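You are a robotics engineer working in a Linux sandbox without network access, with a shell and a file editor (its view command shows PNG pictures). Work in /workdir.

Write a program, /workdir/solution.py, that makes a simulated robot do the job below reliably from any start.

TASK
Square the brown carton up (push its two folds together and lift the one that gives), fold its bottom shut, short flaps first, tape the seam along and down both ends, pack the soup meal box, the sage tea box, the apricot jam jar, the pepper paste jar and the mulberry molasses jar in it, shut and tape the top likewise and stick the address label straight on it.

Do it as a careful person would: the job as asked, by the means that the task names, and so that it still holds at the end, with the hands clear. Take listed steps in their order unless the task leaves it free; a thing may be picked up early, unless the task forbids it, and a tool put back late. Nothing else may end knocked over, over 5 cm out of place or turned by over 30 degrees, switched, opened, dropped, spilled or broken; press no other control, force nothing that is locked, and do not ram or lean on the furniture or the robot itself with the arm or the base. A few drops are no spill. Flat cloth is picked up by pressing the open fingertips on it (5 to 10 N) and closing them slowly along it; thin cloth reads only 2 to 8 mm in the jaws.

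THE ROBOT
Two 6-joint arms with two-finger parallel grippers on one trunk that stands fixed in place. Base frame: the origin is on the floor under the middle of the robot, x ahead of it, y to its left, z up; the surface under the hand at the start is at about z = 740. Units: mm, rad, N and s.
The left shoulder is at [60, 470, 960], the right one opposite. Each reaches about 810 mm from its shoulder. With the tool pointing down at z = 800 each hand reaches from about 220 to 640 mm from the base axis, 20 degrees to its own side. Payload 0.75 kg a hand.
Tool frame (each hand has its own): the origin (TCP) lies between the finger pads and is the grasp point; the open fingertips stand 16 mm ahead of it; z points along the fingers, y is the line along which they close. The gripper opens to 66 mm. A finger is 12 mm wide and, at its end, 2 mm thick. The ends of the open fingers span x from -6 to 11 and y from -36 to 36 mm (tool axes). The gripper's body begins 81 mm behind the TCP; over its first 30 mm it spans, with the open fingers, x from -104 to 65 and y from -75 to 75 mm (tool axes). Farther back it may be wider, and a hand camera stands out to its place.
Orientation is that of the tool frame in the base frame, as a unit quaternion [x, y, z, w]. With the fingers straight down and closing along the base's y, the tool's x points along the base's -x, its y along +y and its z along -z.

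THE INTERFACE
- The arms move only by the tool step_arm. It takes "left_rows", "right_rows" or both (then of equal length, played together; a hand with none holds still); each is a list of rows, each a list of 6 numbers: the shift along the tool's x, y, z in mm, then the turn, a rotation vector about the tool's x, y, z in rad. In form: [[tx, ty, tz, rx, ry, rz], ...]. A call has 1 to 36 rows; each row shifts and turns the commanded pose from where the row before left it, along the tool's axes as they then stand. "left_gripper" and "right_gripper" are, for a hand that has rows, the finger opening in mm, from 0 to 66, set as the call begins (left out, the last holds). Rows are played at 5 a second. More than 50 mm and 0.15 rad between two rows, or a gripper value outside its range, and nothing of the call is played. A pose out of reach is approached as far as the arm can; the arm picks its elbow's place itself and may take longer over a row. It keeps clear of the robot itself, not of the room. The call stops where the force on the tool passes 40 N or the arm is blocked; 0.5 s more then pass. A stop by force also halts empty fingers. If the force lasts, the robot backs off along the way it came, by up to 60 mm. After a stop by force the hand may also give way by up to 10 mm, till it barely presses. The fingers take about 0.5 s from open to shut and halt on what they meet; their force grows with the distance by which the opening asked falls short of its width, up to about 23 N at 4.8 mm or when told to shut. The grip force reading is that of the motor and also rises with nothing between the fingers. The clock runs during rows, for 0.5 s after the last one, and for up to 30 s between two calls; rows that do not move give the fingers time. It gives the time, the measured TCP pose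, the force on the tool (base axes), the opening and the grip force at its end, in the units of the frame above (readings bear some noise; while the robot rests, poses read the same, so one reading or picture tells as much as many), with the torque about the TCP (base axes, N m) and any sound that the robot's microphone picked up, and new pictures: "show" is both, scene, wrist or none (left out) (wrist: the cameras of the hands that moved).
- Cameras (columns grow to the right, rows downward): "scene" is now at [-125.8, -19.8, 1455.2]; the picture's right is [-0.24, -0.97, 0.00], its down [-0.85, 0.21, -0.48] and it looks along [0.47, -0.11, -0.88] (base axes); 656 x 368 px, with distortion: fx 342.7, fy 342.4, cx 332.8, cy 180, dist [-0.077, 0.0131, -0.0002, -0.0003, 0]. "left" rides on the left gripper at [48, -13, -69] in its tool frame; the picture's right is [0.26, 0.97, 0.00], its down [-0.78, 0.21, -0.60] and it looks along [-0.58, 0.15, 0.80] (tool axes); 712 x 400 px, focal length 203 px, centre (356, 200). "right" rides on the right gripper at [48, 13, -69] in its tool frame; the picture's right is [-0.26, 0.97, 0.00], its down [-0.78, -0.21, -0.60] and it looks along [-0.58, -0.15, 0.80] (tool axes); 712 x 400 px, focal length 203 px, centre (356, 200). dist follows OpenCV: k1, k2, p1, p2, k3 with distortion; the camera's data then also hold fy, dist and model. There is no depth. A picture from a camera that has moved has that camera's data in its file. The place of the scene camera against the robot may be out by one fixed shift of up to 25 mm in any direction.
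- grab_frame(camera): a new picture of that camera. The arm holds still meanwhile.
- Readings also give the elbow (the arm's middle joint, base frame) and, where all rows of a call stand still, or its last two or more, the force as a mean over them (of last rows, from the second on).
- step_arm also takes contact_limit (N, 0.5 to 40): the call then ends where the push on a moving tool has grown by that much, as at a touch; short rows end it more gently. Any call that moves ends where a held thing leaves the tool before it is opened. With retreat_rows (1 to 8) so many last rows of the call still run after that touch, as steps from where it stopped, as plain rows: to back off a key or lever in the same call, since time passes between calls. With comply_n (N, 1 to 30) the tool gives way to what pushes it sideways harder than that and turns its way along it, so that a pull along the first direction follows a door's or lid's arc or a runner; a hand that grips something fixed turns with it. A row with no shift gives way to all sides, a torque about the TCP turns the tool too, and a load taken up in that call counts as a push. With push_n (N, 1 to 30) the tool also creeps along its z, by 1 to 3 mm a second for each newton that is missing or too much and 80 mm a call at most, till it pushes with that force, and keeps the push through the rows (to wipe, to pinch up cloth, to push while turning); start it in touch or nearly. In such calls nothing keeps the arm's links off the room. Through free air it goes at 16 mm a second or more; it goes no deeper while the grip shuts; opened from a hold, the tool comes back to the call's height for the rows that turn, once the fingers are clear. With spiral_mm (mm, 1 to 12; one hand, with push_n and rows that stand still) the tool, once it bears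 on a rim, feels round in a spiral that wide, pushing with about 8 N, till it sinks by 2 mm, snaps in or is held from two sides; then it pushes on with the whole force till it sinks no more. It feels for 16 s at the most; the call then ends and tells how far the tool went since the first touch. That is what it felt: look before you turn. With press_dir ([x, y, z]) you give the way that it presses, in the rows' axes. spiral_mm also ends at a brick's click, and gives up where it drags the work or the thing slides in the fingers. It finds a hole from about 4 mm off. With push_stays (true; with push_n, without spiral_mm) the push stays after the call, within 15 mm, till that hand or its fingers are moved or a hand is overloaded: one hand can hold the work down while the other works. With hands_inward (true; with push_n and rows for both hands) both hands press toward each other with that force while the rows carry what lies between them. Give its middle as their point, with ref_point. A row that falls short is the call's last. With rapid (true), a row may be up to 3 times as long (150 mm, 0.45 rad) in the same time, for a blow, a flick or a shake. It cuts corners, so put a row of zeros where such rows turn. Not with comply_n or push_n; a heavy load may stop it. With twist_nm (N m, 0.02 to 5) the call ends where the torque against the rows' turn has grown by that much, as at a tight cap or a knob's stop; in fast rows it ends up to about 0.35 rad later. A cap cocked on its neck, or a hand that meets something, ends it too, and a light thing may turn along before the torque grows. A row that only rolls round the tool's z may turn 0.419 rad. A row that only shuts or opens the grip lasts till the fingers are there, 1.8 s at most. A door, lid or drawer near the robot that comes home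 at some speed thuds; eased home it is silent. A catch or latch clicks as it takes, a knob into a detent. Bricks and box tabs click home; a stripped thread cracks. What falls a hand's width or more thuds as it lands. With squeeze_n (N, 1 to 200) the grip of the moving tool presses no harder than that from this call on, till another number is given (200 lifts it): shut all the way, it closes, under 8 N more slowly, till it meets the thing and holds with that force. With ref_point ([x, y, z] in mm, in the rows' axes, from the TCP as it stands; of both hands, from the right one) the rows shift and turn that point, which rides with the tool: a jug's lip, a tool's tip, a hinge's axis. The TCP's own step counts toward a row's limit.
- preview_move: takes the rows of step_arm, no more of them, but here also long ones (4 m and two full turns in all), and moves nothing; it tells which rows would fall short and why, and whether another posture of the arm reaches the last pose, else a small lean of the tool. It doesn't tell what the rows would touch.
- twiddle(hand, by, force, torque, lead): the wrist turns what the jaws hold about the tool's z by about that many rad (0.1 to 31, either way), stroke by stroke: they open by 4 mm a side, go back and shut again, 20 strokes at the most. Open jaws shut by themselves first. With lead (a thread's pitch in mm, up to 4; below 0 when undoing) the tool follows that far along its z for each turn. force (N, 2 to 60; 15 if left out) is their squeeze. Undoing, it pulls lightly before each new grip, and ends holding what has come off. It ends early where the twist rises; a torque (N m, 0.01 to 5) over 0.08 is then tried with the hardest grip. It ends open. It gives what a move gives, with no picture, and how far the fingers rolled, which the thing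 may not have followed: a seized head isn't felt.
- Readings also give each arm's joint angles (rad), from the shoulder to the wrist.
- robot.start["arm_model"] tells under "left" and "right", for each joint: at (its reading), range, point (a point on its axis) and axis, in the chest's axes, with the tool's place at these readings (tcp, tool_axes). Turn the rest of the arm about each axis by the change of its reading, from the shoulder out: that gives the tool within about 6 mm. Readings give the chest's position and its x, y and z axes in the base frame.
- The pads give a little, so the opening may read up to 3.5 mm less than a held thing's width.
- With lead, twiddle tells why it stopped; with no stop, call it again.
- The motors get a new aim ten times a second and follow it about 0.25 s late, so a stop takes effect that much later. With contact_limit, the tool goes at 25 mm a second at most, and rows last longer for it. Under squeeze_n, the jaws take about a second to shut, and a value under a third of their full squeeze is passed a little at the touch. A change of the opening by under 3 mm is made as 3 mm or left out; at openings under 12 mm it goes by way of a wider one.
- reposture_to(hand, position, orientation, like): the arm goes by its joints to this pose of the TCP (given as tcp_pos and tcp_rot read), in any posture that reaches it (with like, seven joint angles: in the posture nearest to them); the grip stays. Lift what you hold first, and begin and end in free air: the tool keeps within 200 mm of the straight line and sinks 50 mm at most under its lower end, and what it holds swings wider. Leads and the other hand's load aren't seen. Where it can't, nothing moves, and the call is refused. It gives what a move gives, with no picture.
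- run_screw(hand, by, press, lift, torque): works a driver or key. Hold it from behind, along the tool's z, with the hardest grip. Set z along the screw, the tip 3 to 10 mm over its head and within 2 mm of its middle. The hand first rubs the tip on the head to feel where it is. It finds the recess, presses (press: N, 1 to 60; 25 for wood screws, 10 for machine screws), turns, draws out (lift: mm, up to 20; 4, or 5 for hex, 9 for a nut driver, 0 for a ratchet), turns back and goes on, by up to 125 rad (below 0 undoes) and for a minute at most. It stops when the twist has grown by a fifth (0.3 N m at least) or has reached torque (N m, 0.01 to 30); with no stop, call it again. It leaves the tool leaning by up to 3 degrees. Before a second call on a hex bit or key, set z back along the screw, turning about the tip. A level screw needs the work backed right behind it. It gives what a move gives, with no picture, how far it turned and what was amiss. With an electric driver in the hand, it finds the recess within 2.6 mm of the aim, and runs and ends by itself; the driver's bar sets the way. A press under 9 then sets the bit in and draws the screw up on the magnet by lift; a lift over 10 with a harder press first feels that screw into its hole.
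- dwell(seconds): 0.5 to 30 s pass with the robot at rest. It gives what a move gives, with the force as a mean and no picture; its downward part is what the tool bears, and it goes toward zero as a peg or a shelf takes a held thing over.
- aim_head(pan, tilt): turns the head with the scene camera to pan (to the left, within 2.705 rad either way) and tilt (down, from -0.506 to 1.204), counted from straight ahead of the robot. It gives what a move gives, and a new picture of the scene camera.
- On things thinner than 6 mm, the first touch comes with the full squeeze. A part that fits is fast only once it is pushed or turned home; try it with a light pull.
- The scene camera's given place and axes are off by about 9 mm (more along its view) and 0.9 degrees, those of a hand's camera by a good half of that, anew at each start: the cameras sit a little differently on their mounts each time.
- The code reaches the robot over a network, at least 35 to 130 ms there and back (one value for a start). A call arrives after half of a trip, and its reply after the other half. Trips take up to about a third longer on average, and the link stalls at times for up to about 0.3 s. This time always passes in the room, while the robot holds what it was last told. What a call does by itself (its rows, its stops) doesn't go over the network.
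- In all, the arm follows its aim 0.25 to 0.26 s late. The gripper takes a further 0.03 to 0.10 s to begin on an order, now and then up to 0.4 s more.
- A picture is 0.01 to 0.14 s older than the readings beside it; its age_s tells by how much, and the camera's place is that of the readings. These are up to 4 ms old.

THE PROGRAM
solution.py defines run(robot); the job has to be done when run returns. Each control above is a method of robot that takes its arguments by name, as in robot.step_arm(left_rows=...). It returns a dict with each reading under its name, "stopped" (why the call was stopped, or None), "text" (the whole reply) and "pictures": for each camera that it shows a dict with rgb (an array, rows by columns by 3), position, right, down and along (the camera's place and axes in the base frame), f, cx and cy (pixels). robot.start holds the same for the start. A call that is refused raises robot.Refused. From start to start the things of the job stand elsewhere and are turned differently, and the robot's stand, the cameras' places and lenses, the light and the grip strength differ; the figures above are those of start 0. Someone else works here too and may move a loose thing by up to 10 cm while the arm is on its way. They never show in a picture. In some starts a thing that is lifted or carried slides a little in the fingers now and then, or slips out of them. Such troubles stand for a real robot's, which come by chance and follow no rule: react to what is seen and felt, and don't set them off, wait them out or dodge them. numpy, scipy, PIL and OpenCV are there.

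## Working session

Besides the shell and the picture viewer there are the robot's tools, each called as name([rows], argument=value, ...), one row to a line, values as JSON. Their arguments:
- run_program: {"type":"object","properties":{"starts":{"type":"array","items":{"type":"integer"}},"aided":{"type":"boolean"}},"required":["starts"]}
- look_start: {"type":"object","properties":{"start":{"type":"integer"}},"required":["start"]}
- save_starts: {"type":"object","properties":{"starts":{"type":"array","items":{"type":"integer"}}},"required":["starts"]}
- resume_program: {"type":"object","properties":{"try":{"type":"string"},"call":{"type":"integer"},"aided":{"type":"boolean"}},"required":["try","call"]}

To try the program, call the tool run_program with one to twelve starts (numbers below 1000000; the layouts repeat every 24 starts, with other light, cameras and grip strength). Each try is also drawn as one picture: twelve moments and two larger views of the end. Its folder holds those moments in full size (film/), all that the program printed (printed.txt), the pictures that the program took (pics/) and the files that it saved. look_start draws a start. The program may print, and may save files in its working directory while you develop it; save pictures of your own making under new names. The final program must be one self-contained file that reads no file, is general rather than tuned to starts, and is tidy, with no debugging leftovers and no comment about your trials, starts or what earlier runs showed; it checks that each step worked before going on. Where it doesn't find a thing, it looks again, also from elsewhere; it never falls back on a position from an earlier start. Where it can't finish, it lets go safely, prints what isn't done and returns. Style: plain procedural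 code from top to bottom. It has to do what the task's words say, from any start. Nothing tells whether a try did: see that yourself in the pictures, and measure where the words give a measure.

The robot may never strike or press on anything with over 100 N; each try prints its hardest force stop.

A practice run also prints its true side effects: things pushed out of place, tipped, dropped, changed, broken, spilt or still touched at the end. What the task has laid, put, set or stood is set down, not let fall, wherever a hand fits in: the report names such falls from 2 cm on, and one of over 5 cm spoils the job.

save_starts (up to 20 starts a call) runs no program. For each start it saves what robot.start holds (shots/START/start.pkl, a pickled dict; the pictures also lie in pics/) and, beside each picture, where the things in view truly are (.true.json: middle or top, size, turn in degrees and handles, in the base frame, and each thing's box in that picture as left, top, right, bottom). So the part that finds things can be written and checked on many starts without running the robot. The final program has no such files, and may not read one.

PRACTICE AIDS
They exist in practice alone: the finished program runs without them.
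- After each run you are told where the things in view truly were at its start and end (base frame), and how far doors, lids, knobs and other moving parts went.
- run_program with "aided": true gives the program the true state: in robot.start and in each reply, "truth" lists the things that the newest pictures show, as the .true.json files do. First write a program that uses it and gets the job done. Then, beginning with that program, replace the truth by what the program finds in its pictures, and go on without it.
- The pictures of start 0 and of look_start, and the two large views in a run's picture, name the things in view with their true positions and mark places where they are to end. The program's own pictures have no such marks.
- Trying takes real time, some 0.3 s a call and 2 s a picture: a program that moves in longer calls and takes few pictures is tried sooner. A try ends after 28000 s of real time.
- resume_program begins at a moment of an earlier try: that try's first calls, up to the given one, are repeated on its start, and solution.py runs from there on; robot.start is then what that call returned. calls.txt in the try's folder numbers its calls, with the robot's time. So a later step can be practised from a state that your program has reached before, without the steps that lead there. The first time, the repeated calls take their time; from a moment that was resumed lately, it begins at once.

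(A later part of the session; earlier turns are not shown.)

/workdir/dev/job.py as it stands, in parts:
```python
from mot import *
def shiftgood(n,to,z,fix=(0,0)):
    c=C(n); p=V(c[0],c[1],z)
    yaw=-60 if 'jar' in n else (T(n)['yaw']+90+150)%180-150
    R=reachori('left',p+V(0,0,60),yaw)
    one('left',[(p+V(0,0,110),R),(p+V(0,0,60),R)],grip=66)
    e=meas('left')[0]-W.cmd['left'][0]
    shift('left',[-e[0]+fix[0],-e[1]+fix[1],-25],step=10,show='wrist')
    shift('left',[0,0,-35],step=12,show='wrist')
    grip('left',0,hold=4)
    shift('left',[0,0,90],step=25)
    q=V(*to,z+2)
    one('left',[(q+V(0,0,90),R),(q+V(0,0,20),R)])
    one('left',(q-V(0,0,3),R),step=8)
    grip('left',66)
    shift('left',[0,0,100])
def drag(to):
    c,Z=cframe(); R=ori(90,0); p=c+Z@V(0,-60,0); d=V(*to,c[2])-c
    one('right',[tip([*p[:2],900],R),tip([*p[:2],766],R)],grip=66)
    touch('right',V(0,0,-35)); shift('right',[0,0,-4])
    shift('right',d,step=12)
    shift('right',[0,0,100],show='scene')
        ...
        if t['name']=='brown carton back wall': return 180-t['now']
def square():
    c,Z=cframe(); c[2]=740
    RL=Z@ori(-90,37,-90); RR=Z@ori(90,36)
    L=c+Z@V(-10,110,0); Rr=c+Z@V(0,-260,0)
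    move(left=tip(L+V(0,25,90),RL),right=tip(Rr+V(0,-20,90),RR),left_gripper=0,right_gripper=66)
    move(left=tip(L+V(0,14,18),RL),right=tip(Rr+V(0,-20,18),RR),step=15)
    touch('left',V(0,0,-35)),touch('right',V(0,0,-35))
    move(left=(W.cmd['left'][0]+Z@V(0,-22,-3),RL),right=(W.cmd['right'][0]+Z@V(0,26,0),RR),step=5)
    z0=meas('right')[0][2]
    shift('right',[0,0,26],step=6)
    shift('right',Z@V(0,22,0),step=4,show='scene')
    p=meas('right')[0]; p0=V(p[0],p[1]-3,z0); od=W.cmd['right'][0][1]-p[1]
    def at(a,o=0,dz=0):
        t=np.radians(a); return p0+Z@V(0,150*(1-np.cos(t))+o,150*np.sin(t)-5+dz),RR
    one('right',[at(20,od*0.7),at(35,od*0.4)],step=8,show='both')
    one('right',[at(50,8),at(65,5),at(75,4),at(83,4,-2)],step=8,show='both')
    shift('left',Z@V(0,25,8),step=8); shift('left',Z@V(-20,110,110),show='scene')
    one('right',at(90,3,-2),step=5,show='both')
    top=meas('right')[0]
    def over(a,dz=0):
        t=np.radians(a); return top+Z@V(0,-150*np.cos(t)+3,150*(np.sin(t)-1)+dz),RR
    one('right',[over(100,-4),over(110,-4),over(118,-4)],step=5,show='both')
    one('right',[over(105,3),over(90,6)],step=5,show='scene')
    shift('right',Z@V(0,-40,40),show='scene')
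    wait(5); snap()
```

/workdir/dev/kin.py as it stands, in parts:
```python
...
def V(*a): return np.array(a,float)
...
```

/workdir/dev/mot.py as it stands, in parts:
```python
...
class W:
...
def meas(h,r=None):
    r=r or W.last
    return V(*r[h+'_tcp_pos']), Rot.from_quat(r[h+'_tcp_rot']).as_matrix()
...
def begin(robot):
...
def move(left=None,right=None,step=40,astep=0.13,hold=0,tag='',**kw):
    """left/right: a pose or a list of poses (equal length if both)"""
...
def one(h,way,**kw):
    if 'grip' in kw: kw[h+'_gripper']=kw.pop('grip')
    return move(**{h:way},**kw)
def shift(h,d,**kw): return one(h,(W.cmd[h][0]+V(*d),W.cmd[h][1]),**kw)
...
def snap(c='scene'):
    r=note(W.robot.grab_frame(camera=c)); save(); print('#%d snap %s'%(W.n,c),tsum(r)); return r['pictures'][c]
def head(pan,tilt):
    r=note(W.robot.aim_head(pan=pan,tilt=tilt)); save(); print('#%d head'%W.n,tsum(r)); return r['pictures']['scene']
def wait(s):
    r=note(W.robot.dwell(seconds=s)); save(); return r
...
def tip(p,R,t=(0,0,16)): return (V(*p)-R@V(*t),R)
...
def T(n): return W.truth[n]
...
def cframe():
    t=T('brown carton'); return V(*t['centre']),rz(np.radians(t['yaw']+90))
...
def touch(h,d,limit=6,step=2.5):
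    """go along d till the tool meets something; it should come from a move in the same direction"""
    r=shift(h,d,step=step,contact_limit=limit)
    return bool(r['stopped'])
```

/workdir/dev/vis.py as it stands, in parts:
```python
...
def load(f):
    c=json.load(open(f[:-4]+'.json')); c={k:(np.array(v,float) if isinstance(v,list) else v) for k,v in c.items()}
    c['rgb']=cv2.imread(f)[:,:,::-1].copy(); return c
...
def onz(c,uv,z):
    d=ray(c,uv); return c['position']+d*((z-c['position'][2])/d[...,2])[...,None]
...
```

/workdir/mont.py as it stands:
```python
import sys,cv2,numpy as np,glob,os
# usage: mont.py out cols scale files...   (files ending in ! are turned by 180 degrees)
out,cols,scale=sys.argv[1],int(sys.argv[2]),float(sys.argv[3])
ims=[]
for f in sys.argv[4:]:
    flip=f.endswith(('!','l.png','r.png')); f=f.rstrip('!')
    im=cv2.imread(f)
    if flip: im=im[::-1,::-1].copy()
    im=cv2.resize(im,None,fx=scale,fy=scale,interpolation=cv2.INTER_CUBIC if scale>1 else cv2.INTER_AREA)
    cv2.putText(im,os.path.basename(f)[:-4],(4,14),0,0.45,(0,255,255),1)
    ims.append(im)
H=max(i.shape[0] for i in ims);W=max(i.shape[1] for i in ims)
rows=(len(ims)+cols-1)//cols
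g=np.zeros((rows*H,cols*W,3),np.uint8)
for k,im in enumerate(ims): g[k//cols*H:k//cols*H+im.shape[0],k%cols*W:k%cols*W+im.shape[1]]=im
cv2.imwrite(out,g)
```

resume_program(try="023_start0", call=37, aided=true)

```text
start 0: the program ran to its end; ended at 129 s after 13 calls; force stops 0; side effects: pc carton right bottom is still touched; picture: runs/024_start0/film.png
truly, at the start (base frame, mm): brown carton middle [395.0, -225.0, 742.0], turned -90.0 degrees; soup meal box middle [424.0, 32.0, 754.0], turned -46.0 degrees; brown carton inside top [350.0, -225.0, 818.0], turned -90.0 degrees; sage tea box middle [385.0, 181.0, 753.0], turned 118.0 degrees; apricot jam jar middle [268.0, 204.0, 770.0], turned 156.0 degrees; pepper paste jar middle [531.0, 94.0, 770.0], turned 77.0 degrees; mulberry molasses jar middle [290.0, 120.0, 770.0], turned -90.0 degrees; address label middle [520.0, -15.0, 815.0], turned -90.0 degrees; brown carton left bottom flap middle [310.0, -190.0, 748.0], turned to 0.0 degrees (shut 90.0, open 0.0); brown carton left wall middle [395.0, -190.0, 748.0], turned to 2.0 degrees (shut 90.0, open 0.0); brown carton front bottom flap middle [306.0, -225.0, 742.0], turned to 0.0 degrees (shut 90.0, open 0.0); brown carton left top flap middle [480.0, -190.0, 748.0], turned to 0.0 degrees (shut 90.0, open 0.0); brown carton front top flap middle [484.0, -225.0, 742.0], turned to 0.0 degrees (shut 90.0, open 0.0); label feeder middle [546.0, -15.0, 777.0], turned -90.0 degrees; brown carton back bottom flap middle [306.0, -375.0, 751.0], turned to 0.0 degrees (shut 90.0, open 0.0); brown carton back wall middle [395.0, -375.0, 751.0], turned to 178.0 degrees (shut 90.0, open 0.0)
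truly, at the end (base frame, mm): brown carton middle [321.0, -158.0, 742.0], turned -105.0 degrees; soup meal box middle [447.0, 15.0, 754.0], turned -43.0 degrees; sage tea box middle [385.0, 181.0, 753.0], turned 118.0 degrees; apricot jam jar middle [268.0, 204.0, 770.0], turned 156.0 degrees; pepper paste jar middle [531.0, 94.0, 770.0], turned 77.0 degrees; mulberry molasses jar middle [291.0, 307.0, 770.0], turned -91.0 degrees; address label middle [520.0, -15.0, 815.0], turned -90.0 degrees; brown carton right top flap middle [375.0, -287.0, 818.0], turned to 1.5 degrees (shut 90.0, open 0.0); brown carton left bottom flap middle [268.0, -28.0, 819.0], turned to -0.0 degrees (shut 90.0, open 0.0); brown carton right wall middle [292.0, -266.0, 819.0], turned to 90.0 degrees (shut 90.0, open 0.0); brown carton left wall middle [350.0, -50.0, 819.0], turned to 90.0 degrees (shut 90.0, open 0.0); brown carton back top flap middle [407.0, -181.0, 896.0], turned to -0.2 degrees (shut 90.0, open 0.0); brown carton back wall middle [321.0, -158.0, 895.0], turned to 90.0 degrees (shut 90.0, open 0.0); brown carton right bottom flap middle [211.0, -243.0, 818.0], turned to 1.2 degrees (shut 90.0, open 0.0); brown carton left top flap middle [432.0, -73.0, 819.0], turned to 1.4 degrees (shut 90.0, open 0.0); brown carton back bottom flap middle [236.0, -135.0, 895.0], turned to 0.0 degrees (shut 90.0, open 0.0)
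truly, parts that move: brown carton left bottom flap turns from 90 (shut) to 0 (open) degrees: 0 at the start, 0 to 0 on the way, -0 at the end; brown carton left wall turns from 90 (shut) to 0 (open) degrees: 2 at the start, 2 to 131.1 on the way, 90 at the end; brown carton front bottom flap turns from 90 (shut) to 0 (open) degrees: 0 at the start, 0 to 0.4 on the way, 0.4 at the end; brown carton left top flap turns from 90 (shut) to 0 (open) degrees: 0 at the start, 0 to 3.9 on the way, 1.4 at the end; brown carton front top flap turns from 90 (shut) to 0 (open) degrees: 0 at the start, 0 to 1.3 on the way, 0.4 at the end; brown carton back bottom flap turns from 90 (shut) to 0 (open) degrees: 0 at the start, 0 to 0 on the way, 0 at the end; brown carton back wall turns from 90 (shut) to 0 (open) degrees: 178 at the start, 48.9 to 178 on the way, 90 at the end; brown carton back top flap turns from 90 (shut) to 0 (open) degrees: 0 at the start, -5.1 to 0.3 on the way, -0.2 at the end
resumed from /workdir/runs/023_start0/st/0037.pkl
#38  r [ 354 -206  891] e[ 2 -5  0] [ 0  0 -1] F[-5 -6  2] w66 C[320, -158, 748] y-108 t4 backT=-5 backwall=52 leftwall=127 rightB=1 rightT=1 rightwall=127
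#40  r [ 350 -266  915] e[2 5 1] [1 0 0] F[6 2 0] w66 C[323, -154, 743] y-107 t1 backwall=85 frontT=1 leftwall=94 rightB=1 rightT=1 rightwall=94
#41  r [ 349 -316  935] e[3 5 1] [ 1  0 -1] F[5 1 0] w66 C[326, -153, 742] y-107 t0 backwall=93 leftT=1 leftwall=86 rightB=1 rightT=1 rightwall=86
#43 snap scene C[326, -153, 742] y-107 t0 backwall=93 leftT=1 leftwall=86 rightB=1 rightT=1 rightwall=86
[ 290.9 -268.   893.7] [ 348.3 -274.1  907.8]
#44  r [ 347 -271  906] e[-2  0  2] [1 0 0] F[-6 -4  1] w66 C[325, -145, 742] y-106 t0 backwall=86 leftT=1 leftwall=93 rightT=1 rightwall=93
#45  r [ 371 -206  891] e[ 1 -2  0] [ 0  0 -1] F[-6 -5  2] w66 C[320, -163, 752] y-107 t5 backT=-4 backwall=49 leftwall=130 rightT=2 rightwall=130
#47  r [ 351 -265  914] e[2 6 0] [1 0 0] F[ 5  2 -1] w66 C[321, -158, 742] y-105 t0 backwall=81 leftwall=98 rightB=1 rightT=1 rightwall=98
#48  r [ 339 -313  935] e[4 6 1] [ 1  0 -1] F[ 5  2 -1] w66 C[321, -158, 742] y-105 t0 backwall=89 leftT=1 leftwall=90 rightB=1 rightT=1 rightwall=90
#50 snap scene C[321, -158, 742] y-105 t0 backwall=90 leftT=1 leftwall=90 rightB=1 rightT=1 rightwall=90
```

```bash
cd /workdir; python3 - <<'E'
import json,glob
d=json.load(open('runs/023_start0/im/002.true'))
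for t in d['truth'][:4]: print(t)
d=json.load(open('runs/023_start0/im/033.true'))
for t in d['truth'][:3]: print(t)
print(glob.glob('shots/0/pics/*'), glob.glob('runs/023_start0/pics/*')[:8])
d=json.load(open('shots/0/pics/000_left.true.json')); print(type(d)); print(d[:3] if isinstance(d,list) else list(d))
print(open('shots/0/pics/000_left.json').read())
E
```

```text
{'name': 'brown carton', 'centre': [395.0, -225.0, 742.0], 'size': [220.0, 101.0, 4.0], 'yaw': -90.0, 'tilt': 0, 'foot_top_z': [740.0, 743.0]}
{'name': 'soup meal box', 'centre': [424.0, 32.0, 754.0], 'size': [52.0, 85.0, 28.0], 'yaw': -46.0, 'tilt': 0, 'foot_top_z': [740.0, 768.0]}
{'name': 'brown carton inside', 'top': [350.0, -225.0, 818.0], 'size': [208.0, 138.0], 'yaw': -90.0}
{'name': 'sage tea box', 'centre': [385.0, 181.0, 753.0], 'size': [50.0, 80.0, 26.0], 'yaw': 118.0, 'tilt': 0, 'foot_top_z': [740.0, 766.0]}
{'name': 'brown carton', 'centre': [351.0, -159.0, 742.0], 'size': [220.0, 101.0, 4.0], 'yaw': -92.0, 'tilt': 0, 'foot_top_z': [740.0, 744.0]}
{'name': 'soup meal box', 'centre': [447.0, 15.0, 754.0], 'size': [52.0, 85.0, 28.0], 'yaw': -43.0, 'tilt': 0, 'foot_top_z': [740.0, 768.0]}
{'name': 'brown carton inside', 'top': [307.0, -157.0, 818.0], 'size': [208.0, 138.0], 'yaw': -92.0}
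['shots/0/pics/000_scene.png', 'shots/0/pics/000_left.json', 'shots/0/pics/000_left.png', 'shots/0/pics/000_scene.json', 'shots/0/pics/000_scene.true.json', 'shots/0/pics/000_right.true.json', 'shots/0/pics/000_right.png', 'shots/0/pics/000_left.true.json', 'shots/0/pics/000_right.json'] ['runs/023_start0/pics/014_left.png', 'runs/023_start0/pics/002_left.png', 'runs/023_start0/pics/046_scene.json', 'runs/023_start0/pics/047_scene.json', 'runs/023_start0/pics/000_scene.png', 'runs/023_start0/pics/042_scene.png', 'runs/023_start0/pics/042_right.png', 'runs/023_start0/pics/051_scene.json']
<class 'dict'>
['time_s', 'things']
{"position": [290.3, 94.2, 1105.3], "right": [-0.2516, 0.9676, 0.0221], "down": [0.7843, 0.1905, 0.5903], "along": [0.567, 0.1658, -0.8069], "f": 202.8, "cx": 356.0, "cy": 200.0, "age_s": 0.111}
```

```bash
cd /workdir; python3 mont.py tmp/m.png 3 0.75 $(for s in 1 2 3 4 5 6 7 8 9 10 11 0; do echo shots/$s/pics/000_scene.png; done); python3 - <<'E'
import pickle
for s in range(12):
    d=pickle.load(open(f'/workdir/shots/{s}/start.pkl','rb')); c=d['pictures']['scene']
    print(s,d['head pan, tilt'],[round(x) for x in c['position']],round(c['f']),c['rgb'].shape,d['chest position'],d['left_tcp_pos'])
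E
```

```text
0 [-0.239, 1.066] [-126, -20, 1455] 343 (368, 656, 3) [-0.1, -0.1, 960.0] [336.5, 108.3, 1035.4]
1 [-0.052, 0.815] [-101, -6, 1479] 260 (368, 656, 3) [-0.2, -0.0, 960.0] [319.6, 151.6, 1010.9]
2 [-0.113, 0.831] [-103, -12, 1478] 346 (368, 656, 3) [0.1, -0.1, 959.9] [373.4, 187.2, 1006.9]
3 [-0.18, 0.895] [-109, -18, 1471] 321 (368, 656, 3) [-0.1, 0.1, 960.1] [337.6, 104.1, 1027.1]
4 [-0.192, 0.77] [-100, -21, 1484] 300 (368, 656, 3) [-0.1, -0.1, 960.0] [373.2, 187.2, 1014.2]
5 [-0.18, 1.077] [-126, -15, 1454] 290 (368, 656, 3) [-0.0, -0.0, 960.0] [339.3, 96.7, 1040.7]
6 [-0.147, 0.808] [-102, -16, 1480] 331 (368, 656, 3) [-0.0, -0.0, 960.0] [324.4, 140.3, 1024.2]
7 [0.199, 0.885] [-109, 20, 1472] 264 (368, 656, 3) [0.1, 0.0, 960.3] [284.8, 48.9, 1060.1]
8 [0.157, 0.785] [-100, 17, 1482] 319 (368, 656, 3) [-0.1, -0.1, 959.9] [316.3, 159.5, 1073.1]
9 [0.431, 0.808] [-110, 44, 1480] 300 (368, 656, 3) [0.0, 0.1, 959.8] [363.6, 206.2, 1038.6]
10 [-0.04, 0.749] [-96, -4, 1486] 328 (368, 656, 3) [0.1, -0.0, 960.1] [329.0, 129.5, 1050.8]
11 [0.052, 1.021] [-119, 5, 1459] 340 (368, 656, 3) [0.0, -0.0, 959.9] [274.4, 91.9, 1070.9]
```

View /workdir/tmp/m.png

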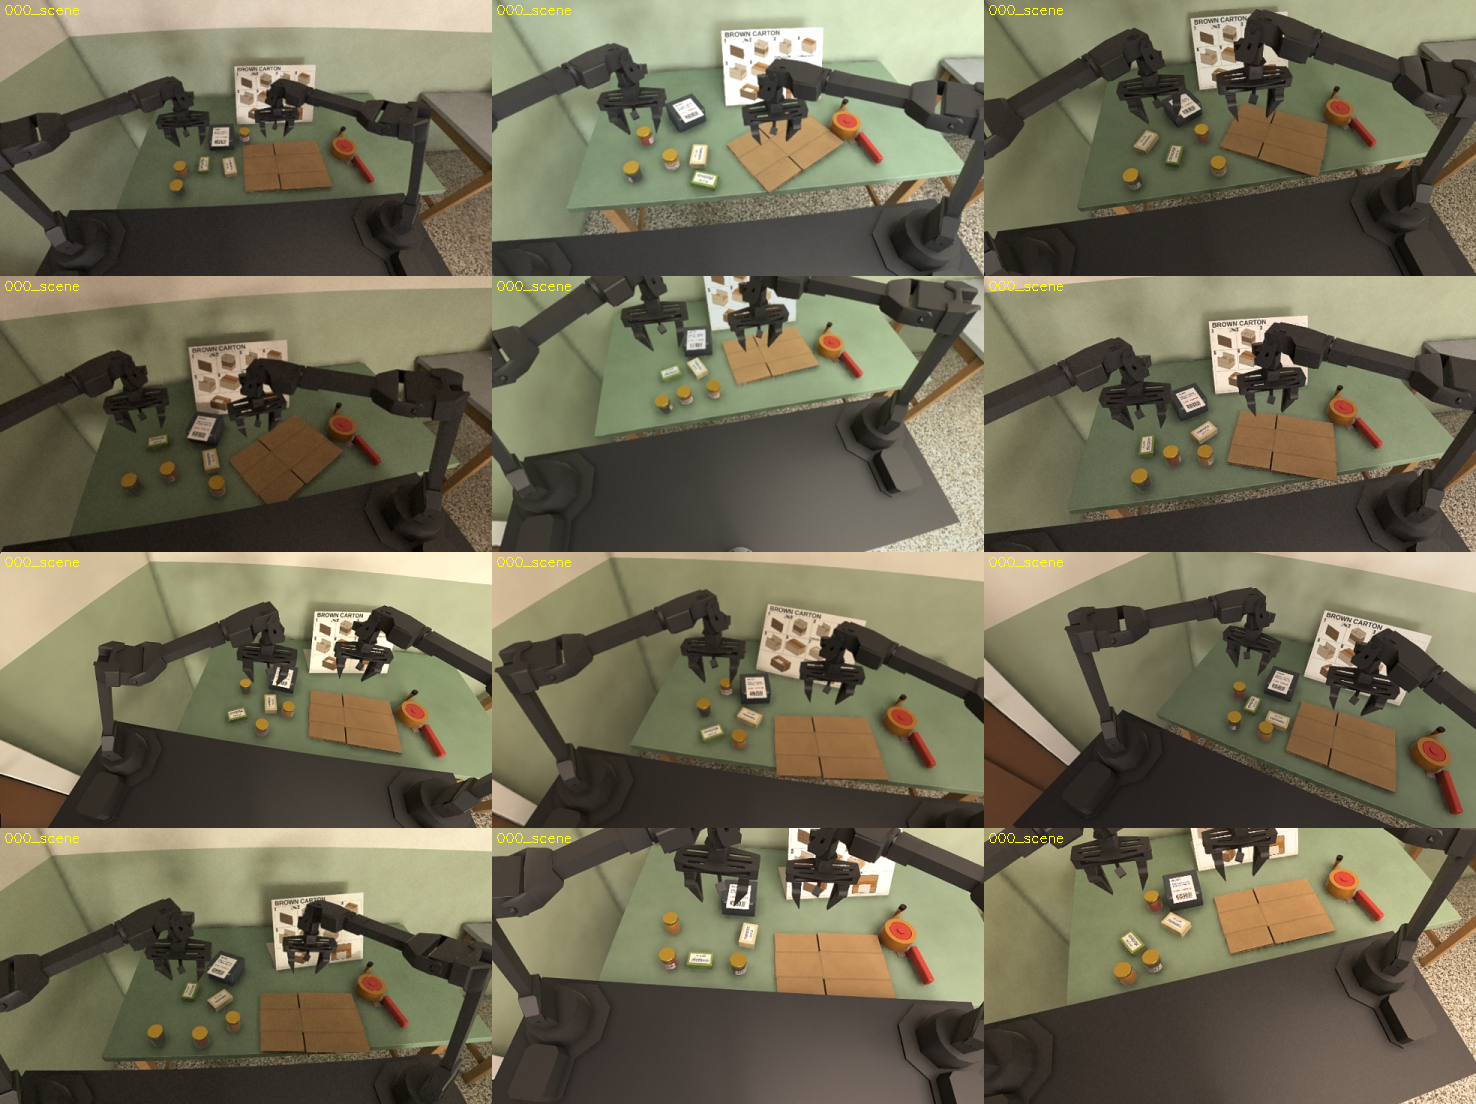

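```bash
cd /workdir; cat > dev/survey0.py <<'E'
import sys; sys.path.insert(0,'/workdir/dev')
from vis import *
import glob
from scipy import ndimage as ni
for s in range(12):
    c=load(f'/workdir/shots/{s}/pics/000_scene.png'); T={}
    for f in glob.glob(f'/workdir/shots/{s}/pics/*.true.json'):
        for t in json.load(open(f))['things']: T[t['name']]=t
    S={t['name']:t for t in json.load(open(f'/workdir/shots/{s}/pics/000_scene.true.json'))['things']}
    off=[]
    for n,t in S.items():
        if 'jar' in n or 'box' in n:
            b=t['box']; off.append((V(*t['centre'])-onz(c,V((b[0]+b[2])/2,(b[1]+b[3])/2),t['centre'][2]))[:2])
    off=np.mean(off,0)
    im=c['rgb'].astype(float); r,g,b=im[...,0],im[...,1],im[...,2]
    m=(r>2.3*g)&(r>50); L,n=ni.label(m); pts=[]
    for i in np.argsort(-ni.sum(m,L,range(1,n+1)))[:2]+1:
        v,u=np.nonzero(L==i); pts.append(onz(c,np.c_[u,v]+.5,790).mean(0)[:2]+off)
    pts.sort(key=lambda p:-p[0])
    l=T.get('address label'); k=T.get('brown carton')
    print(s,'off',off.round(),'roll',pts[0].round(),'handle',pts[1].round(),'label',l['centre'][:2],l['yaw'],'rel',(V(*l['centre'][:2])-pts[0]).round(),'carton',k and (k['centre'][:2],k['yaw'],(V(*k['centre'][:2])-pts[0]).round()), T.get('red tape gun',{}).get('centre'))
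E
python3 dev/survey0.py
```

```text
0 off [-17. -12.] roll [ 462. -602.] handle [ 326. -629.] label [520.0, -15.0] -90.0 rel [ 58. 587.] carton ([395.0, -225.0], -90.0, array([-67., 377.])) None
1 off [ -1. -12.] roll [ 452. -492.] handle [ 319. -523.] label [520.0, 85.0] -90.0 rel [ 68. 577.] carton ([395.0, -125.0], -90.0, array([-57., 367.])) None
2 off [-4.  1.] roll [ 544. -491.] handle [ 408. -520.] label [646.0, 110.0] -62.0 rel [102. 601.] carton ([462.0, -178.0], -61.0, array([-82., 313.])) None
3 off [ 6. 20.] roll [ 495. -545.] handle [ 359. -571.] label [595.0, 72.0] -61.0 rel [100. 617.] carton None None
4 off [6. 8.] roll [ 452. -521.] handle [ 307. -553.] label [520.0, 62.0] -112.0 rel [ 68. 583.] carton ([344.0, -171.0], -62.0, array([-108.,  350.])) None
5 off [ 12. -14.] roll [ 501. -534.] handle [ 371. -564.] label [595.0, 32.0] -95.0 rel [ 94. 566.] carton ([517.0, -196.0], -84.0, array([ 16., 338.])) None
6 off [ 4. -3.] roll [ 511. -549.] handle [ 375. -579.] label [614.0, 46.0] -69.0 rel [103. 595.] carton ([434.0, -204.0], -111.0, array([-77., 345.])) None
7 off [25. -0.] roll [ 470. -586.] handle [ 340. -616.] label [530.0, -17.0] -97.0 rel [ 60. 569.] carton ([405.0, -257.0], -93.0, array([-65., 329.])) None
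8 off [-18.   9.] roll [ 500. -484.] handle [ 366. -514.] label [551.0, 75.0] -78.0 rel [ 51. 559.] carton ([360.0, -129.0], -84.0, array([-140.,  355.])) None
9 off [-3. -8.] roll [ 496. -459.] handle [ 354. -488.] label [570.0, 135.0] -90.0 rel [ 74. 594.] carton ([445.0, -75.0], -90.0, array([-51., 384.])) None
10 off [-11. -23.] roll [ 501. -528.] handle [ 369. -556.] label [603.0, 50.0] -117.0 rel [102. 578.] carton ([380.0, -197.0], -94.0, array([-121.,  331.])) None
11 off [-8. 13.] roll [ 442. -504.] handle [ 305. -529.] label [541.0, 67.0] -92.0 rel [ 99. 571.] carton ([320.0, -176.0], -88.0, array([-122.,  328.])) None
```

```bash
cd /workdir; python3 - <<'E'
s=open('dev/job.py').read()
s=s.replace("def shiftgood(n,to,z,fix=(0,0)):","def shiftgood(n,to,z,fix=(0,0),yaw=None):").replace("    yaw=-60 if 'jar' in n else (T(n)['yaw']+90+150)%180-150","    if yaw is None: yaw=-60 if 'jar' in n else (T(n)['yaw']+90+150)%180-150")
i=s.index('def square')
s=s[:i]+'''def square(slide=60):
    c,Z=cframe(); c[2]=740
    RL=Z@ori(-90,37,-90); RR=Z@ori(90,36)
    L=c+Z@V(-14,110,0); Rr=c+Z@V(-6,-260,0)
    move(left=tip(L+V(0,25,90),RL),right=tip(Rr+V(0,-25,90),RR),left_gripper=0,right_gripper=46)
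    move(left=tip(L+V(0,14,18),RL),right=tip(Rr+V(0,-22,18),RR),step=15)
    touch('left',V(0,0,-35)),touch('right',V(0,0,-35))
    move(left=(W.cmd['left'][0]+Z@V(-6,-22,-3),RL),right=(W.cmd['right'][0]+Z@V(0,26,0),RR),step=5)
    z0=meas('right')[0][2]
    shift('right',[0,0,26],step=6)
    shift('right',Z@V(0,20,0),step=4,show='scene')
    p=meas('right')[0]; p0=V(W.cmd['right'][0][0],p[1]-3,z0); od=W.cmd['right'][0][1]-p[1]; l0=W.cmd['left'][0]
    def at(a,o=0,dz=0,s=0):
        t=np.radians(a); return p0+Z@V(0,150*(1-np.cos(t))+o-s*slide,150*np.sin(t)-5+dz),RR
    one('right',[at(20,od*0.7),at(35,od*0.4)],step=8,show='scene')
    move(right=[at(50,6,0,.2),at(65,3,0,.5),at(75,2,0,.8),at(83,2,-2,1)],left=[(l0+Z@V(4,-s*slide,2),RL) for s in(.2,.5,.8,1)],step=8,show='both')
    shift('left',Z@V(0,25,8),step=8); shift('left',Z@V(-20,110,110),show='scene')
    one('right',at(90,3,-2,1),step=5,show='both')
    top=V(W.cmd['right'][0][0],*meas('right')[0][1:])
    def over(a,dz=0):
        t=np.radians(a); return top+Z@V(0,-150*np.cos(t)+3,150*(np.sin(t)-1)+dz),RR
    one('right',[over(100,-4),over(110,-4),over(117,-4)],step=5,show='both')
    wait(10)
    one('right',[over(105,3),over(90,6)],step=5,show='scene')
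    shift('right',Z@V(0,-50,30),show='scene')
    wait(3); snap()
'''
open('dev/job.py','w').write(s)
E
cat > solution.py <<'E'
import sys; sys.path.insert(0,'/workdir/dev')
from job import *
def run(robot):
    begin(robot)
    shiftgood('soup meal box',(400,330),760,(0,0),44); W.verbose=False
    shiftgood('mulberry molasses jar',(290,310),785)
    one('left',(V(330,150,950),ori(-70,20)))
    head(-0.2,0.98)
    drag((347,-192))
    W.verbose=True
    square()
E
```

```text
(no output)
```

run_program(starts=[0], aided=true)

```text
start 0: the program ran to its end; ended at 89 s after 43 calls; force stops 0; side effects: none; picture: runs/025_start0/film.png
truly, at the start (base frame, mm): brown carton middle [395.0, -225.0, 742.0], turned -90.0 degrees; soup meal box middle [424.0, 32.0, 754.0], turned -46.0 degrees; brown carton inside top [350.0, -225.0, 818.0], turned -90.0 degrees; sage tea box middle [385.0, 181.0, 753.0], turned 118.0 degrees; apricot jam jar middle [268.0, 204.0, 770.0], turned 156.0 degrees; pepper paste jar middle [531.0, 94.0, 770.0], turned 77.0 degrees; mulberry molasses jar middle [290.0, 120.0, 770.0], turned -90.0 degrees; address label middle [520.0, -15.0, 815.0], turned -90.0 degrees; brown carton left bottom flap middle [310.0, -190.0, 748.0], turned to 0.0 degrees (shut 90.0, open 0.0); brown carton left wall middle [395.0, -190.0, 748.0], turned to 2.0 degrees (shut 90.0, open 0.0); brown carton front bottom flap middle [306.0, -225.0, 742.0], turned to 0.0 degrees (shut 90.0, open 0.0); brown carton left top flap middle [480.0, -190.0, 748.0], turned to 0.0 degrees (shut 90.0, open 0.0); brown carton front top flap middle [484.0, -225.0, 742.0], turned to 0.0 degrees (shut 90.0, open 0.0); label feeder middle [546.0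, -15.0, 777.0], turned -90.0 degrees; brown carton back bottom flap middle [306.0, -375.0, 751.0], turned to 0.0 degrees (shut 90.0, open 0.0); brown carton back wall middle [395.0, -375.0, 751.0], turned to 178.0 degrees (shut 90.0, open 0.0)
truly, at the end (base frame, mm): brown carton middle [354.0, -154.0, 742.0], turned -89.0 degrees; soup meal box middle [446.0, 17.0, 754.0], turned -45.0 degrees; brown carton inside top [309.0, -154.0, 818.0], turned -89.0 degrees; sage tea box middle [385.0, 181.0, 753.0], turned 118.0 degrees; apricot jam jar middle [268.0, 204.0, 770.0], turned 156.0 degrees; pepper paste jar middle [531.0, 94.0, 770.0], turned 77.0 degrees; mulberry molasses jar middle [267.0, 54.0, 770.0], turned -84.0 degrees; address label middle [520.0, -15.0, 815.0], turned -90.0 degrees; brown carton left wall middle [353.0, -109.0, 780.0], turned to 27.3 degrees (shut 90.0, open 0.0); brown carton left bottom flap middle [268.0, -110.0, 780.0], turned to 0.1 degrees (shut 90.0, open 0.0); brown carton back wall middle [355.0, -287.0, 814.0], turned to 152.7 degrees (shut 90.0, open 0.0); brown carton right wall middle [355.0, -331.0, 776.0], turned to 27.3 degrees (shut 90.0, open 0.0); brown carton left top flap middle [438.0, -108.0, 780.0], turned to 0.0 degrees (shut 90.0, open 0.0); brown carton back bottom flap middle [266.0, -288.0, 814.0], turned to 0.0 degrees (shut 90.0, open 0.0); brown carton right bottom flap middle [271.0, -332.0, 776.0], turned to -0.1 degrees (shut 90.0, open 0.0); brown carton front bottom flap middle [265.0, -155.0, 742.0], turned to 1.0 degrees (shut 90.0, open 0.0)
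truly, parts that move: brown carton left bottom flap turns from 90 (shut) to 0 (open) degrees: 0 at the start, 0 to 0.1 on the way, 0.1 at the end; brown carton left wall turns from 90 (shut) to 0 (open) degrees: 2 at the start, 2 to 82.6 on the way, 27.3 at the end; brown carton front bottom flap turns from 90 (shut) to 0 (open) degrees: 0 at the start, 0 to 1 on the way, 1 at the end; brown carton left top flap turns from 90 (shut) to 0 (open) degrees: 0 at the start, 0 to 0 on the way, 0 at the end; brown carton front top flap turns from 90 (shut) to 0 (open) degrees: 0 at the start, 0 to 0.1 on the way, 0.1 at the end; brown carton back bottom flap turns from 90 (shut) to 0 (open) degrees: 0 at the start, 0 to 0 on the way, 0 at the end; brown carton back wall turns from 90 (shut) to 0 (open) degrees: 178 at the start, 97.5 to 178 on the way, 152.7 at the end; brown carton back top flap turns from 90 (shut) to 0 (open) degrees: 0 at the start, 0 to 0 on the way, 0 at the end
#1  l [424  28 829] e[ 0 -4  9] [-1  0 -1] F[ 1 -2  3] w66 
#2  l [425  30 804] e[ 1 -6  9] [-1  0  0] F[ 0 -1  4] w66 backwall=178 leftwall=2
#3  l [417  18 786] e[ -6 -18  26] [-2 -1 -2] F[-4 -1 19] w64 backwall=178 leftwall=2
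#4  l [420  20 784] e[ -4 -16  24] [-2 -1 -1] F[-7  4 17] w0 
#5  l [420  38 832] e[ -4   2 -18] [1 1 0] F[-1  0 -3] w0 
#6  l [403 324 788] e[ 3 -6  6] [-1 -1  0] F[ 1 -1  2] w0 
#7  l [404 323 765] e[ 4 -7  6] [-1 -1  0] F[ 0 -1  3] w0 
#8  l [403 323 763] e[ 3 -7  4] [-1 -1  0] F[ 2 -1  2] w66 
#9  l [395 331 852] e[-5  1 -7] [0 1 0] F[-1  0 -4] w66 
#20 head C[395, -225, 742] y-90 t0 backwall=178 leftwall=2
#26  l [341 -45 845] e[0 5 3] [1 0 0] F[-4  7  1] w0 r [ 348 -481  842] e[-1  8 -1] [ 1 -1  0] F[-5  2  1] w46 
#27  l [342 -58 772] e[1 4 1] [1 0 1] F[-5  6  3] w0 r [ 352 -478  770] e[ 3  8 -1] [ 1 -1 -1] F[-2 -1  2] w46 
#28  l [343 -59 757] e[ 2  2 21] [0 0 1] F[-3  3  3] w0 stopped in row 9 (left hand): touch 
#29  r [ 352 -478  760] e[ 2  9 24] [ 2 -1 -1] F[-1 -1  1] w46 stopped in row 7 (right hand): touch 
#30  l [348 -72 757] e[13 12  3] [1 0 1] F[-6 15  8] w0 r [ 356 -466  760] e[ 7 -6  1] [ 1 -2 -2] F[  3 -11   1] w46 
#31  r [ 355 -465  784] e[ 6 -5 -2] [ 0 -2 -2] F[  4 -10  -4] w46 
#32  r [ 358 -460  786] e[  9 -20   0] [-1 -3 -3] F[  2 -22  -1] w46 C[358, -194, 742] y-92 t0 backwall=169 leftwall=10
#33  r [ 356 -437  841] e[ 7 -9  0] [ 0 -2 -2] F[  3 -10   0] w46 C[359, -193, 742] y-92 t0 backwall=145 leftwall=34
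#34  l [ 370 -122  757] e[31 21  1] [1 0 2] F[-7 24 10] w0 r [ 352 -390  906] e[ 3 -1  3] [ 1 -1 -2] F[-1 -4  4] w46 C[368, -249, 743] y-95 t1 backwall=97 leftwall=82 rightwall=82
#35  l [ 349 -112  757] e[10  6 -7] [1 0 1] F[  7 -10  -2] w0 
#36  l [316  -7 870] e[-3  2 -4] [1 0 0] F[ 3 -7 -2] w0 C[354, -154, 742] y-89 t0 backwall=152 leftwall=27 rightwall=27
#37  r [ 352 -369  905] e[3 2 2] [ 1 -1  0] F[ 3 -1  1] w46 C[354, -154, 742] y-89 t0 backwall=152 leftwall=27 rightwall=27
#38  r [ 350 -296  888] e[2 2 3] [ 1 -1  0] F[-4 -2  0] w46 C[354, -154, 742] y-89 t0 backwall=152 frontB=1 leftwall=27
#40  r [ 347 -359  907] e[-2  7 -4] [ 1  0 -1] F[ 0  1 -3] w46 C[354, -154, 742] y-89 t0 backwall=152 frontB=1 leftwall=27
#41  r [ 347 -410  937] e[-2  6 -4] [ 1  0 -1] F[ 0  1 -3] w46 C[354, -154, 742] y-89 t0 backwall=152 frontB=1 leftwall=27
#43 snap scene C[354, -154, 742] y-89 t0 backwall=152 frontB=1 leftwall=27
```

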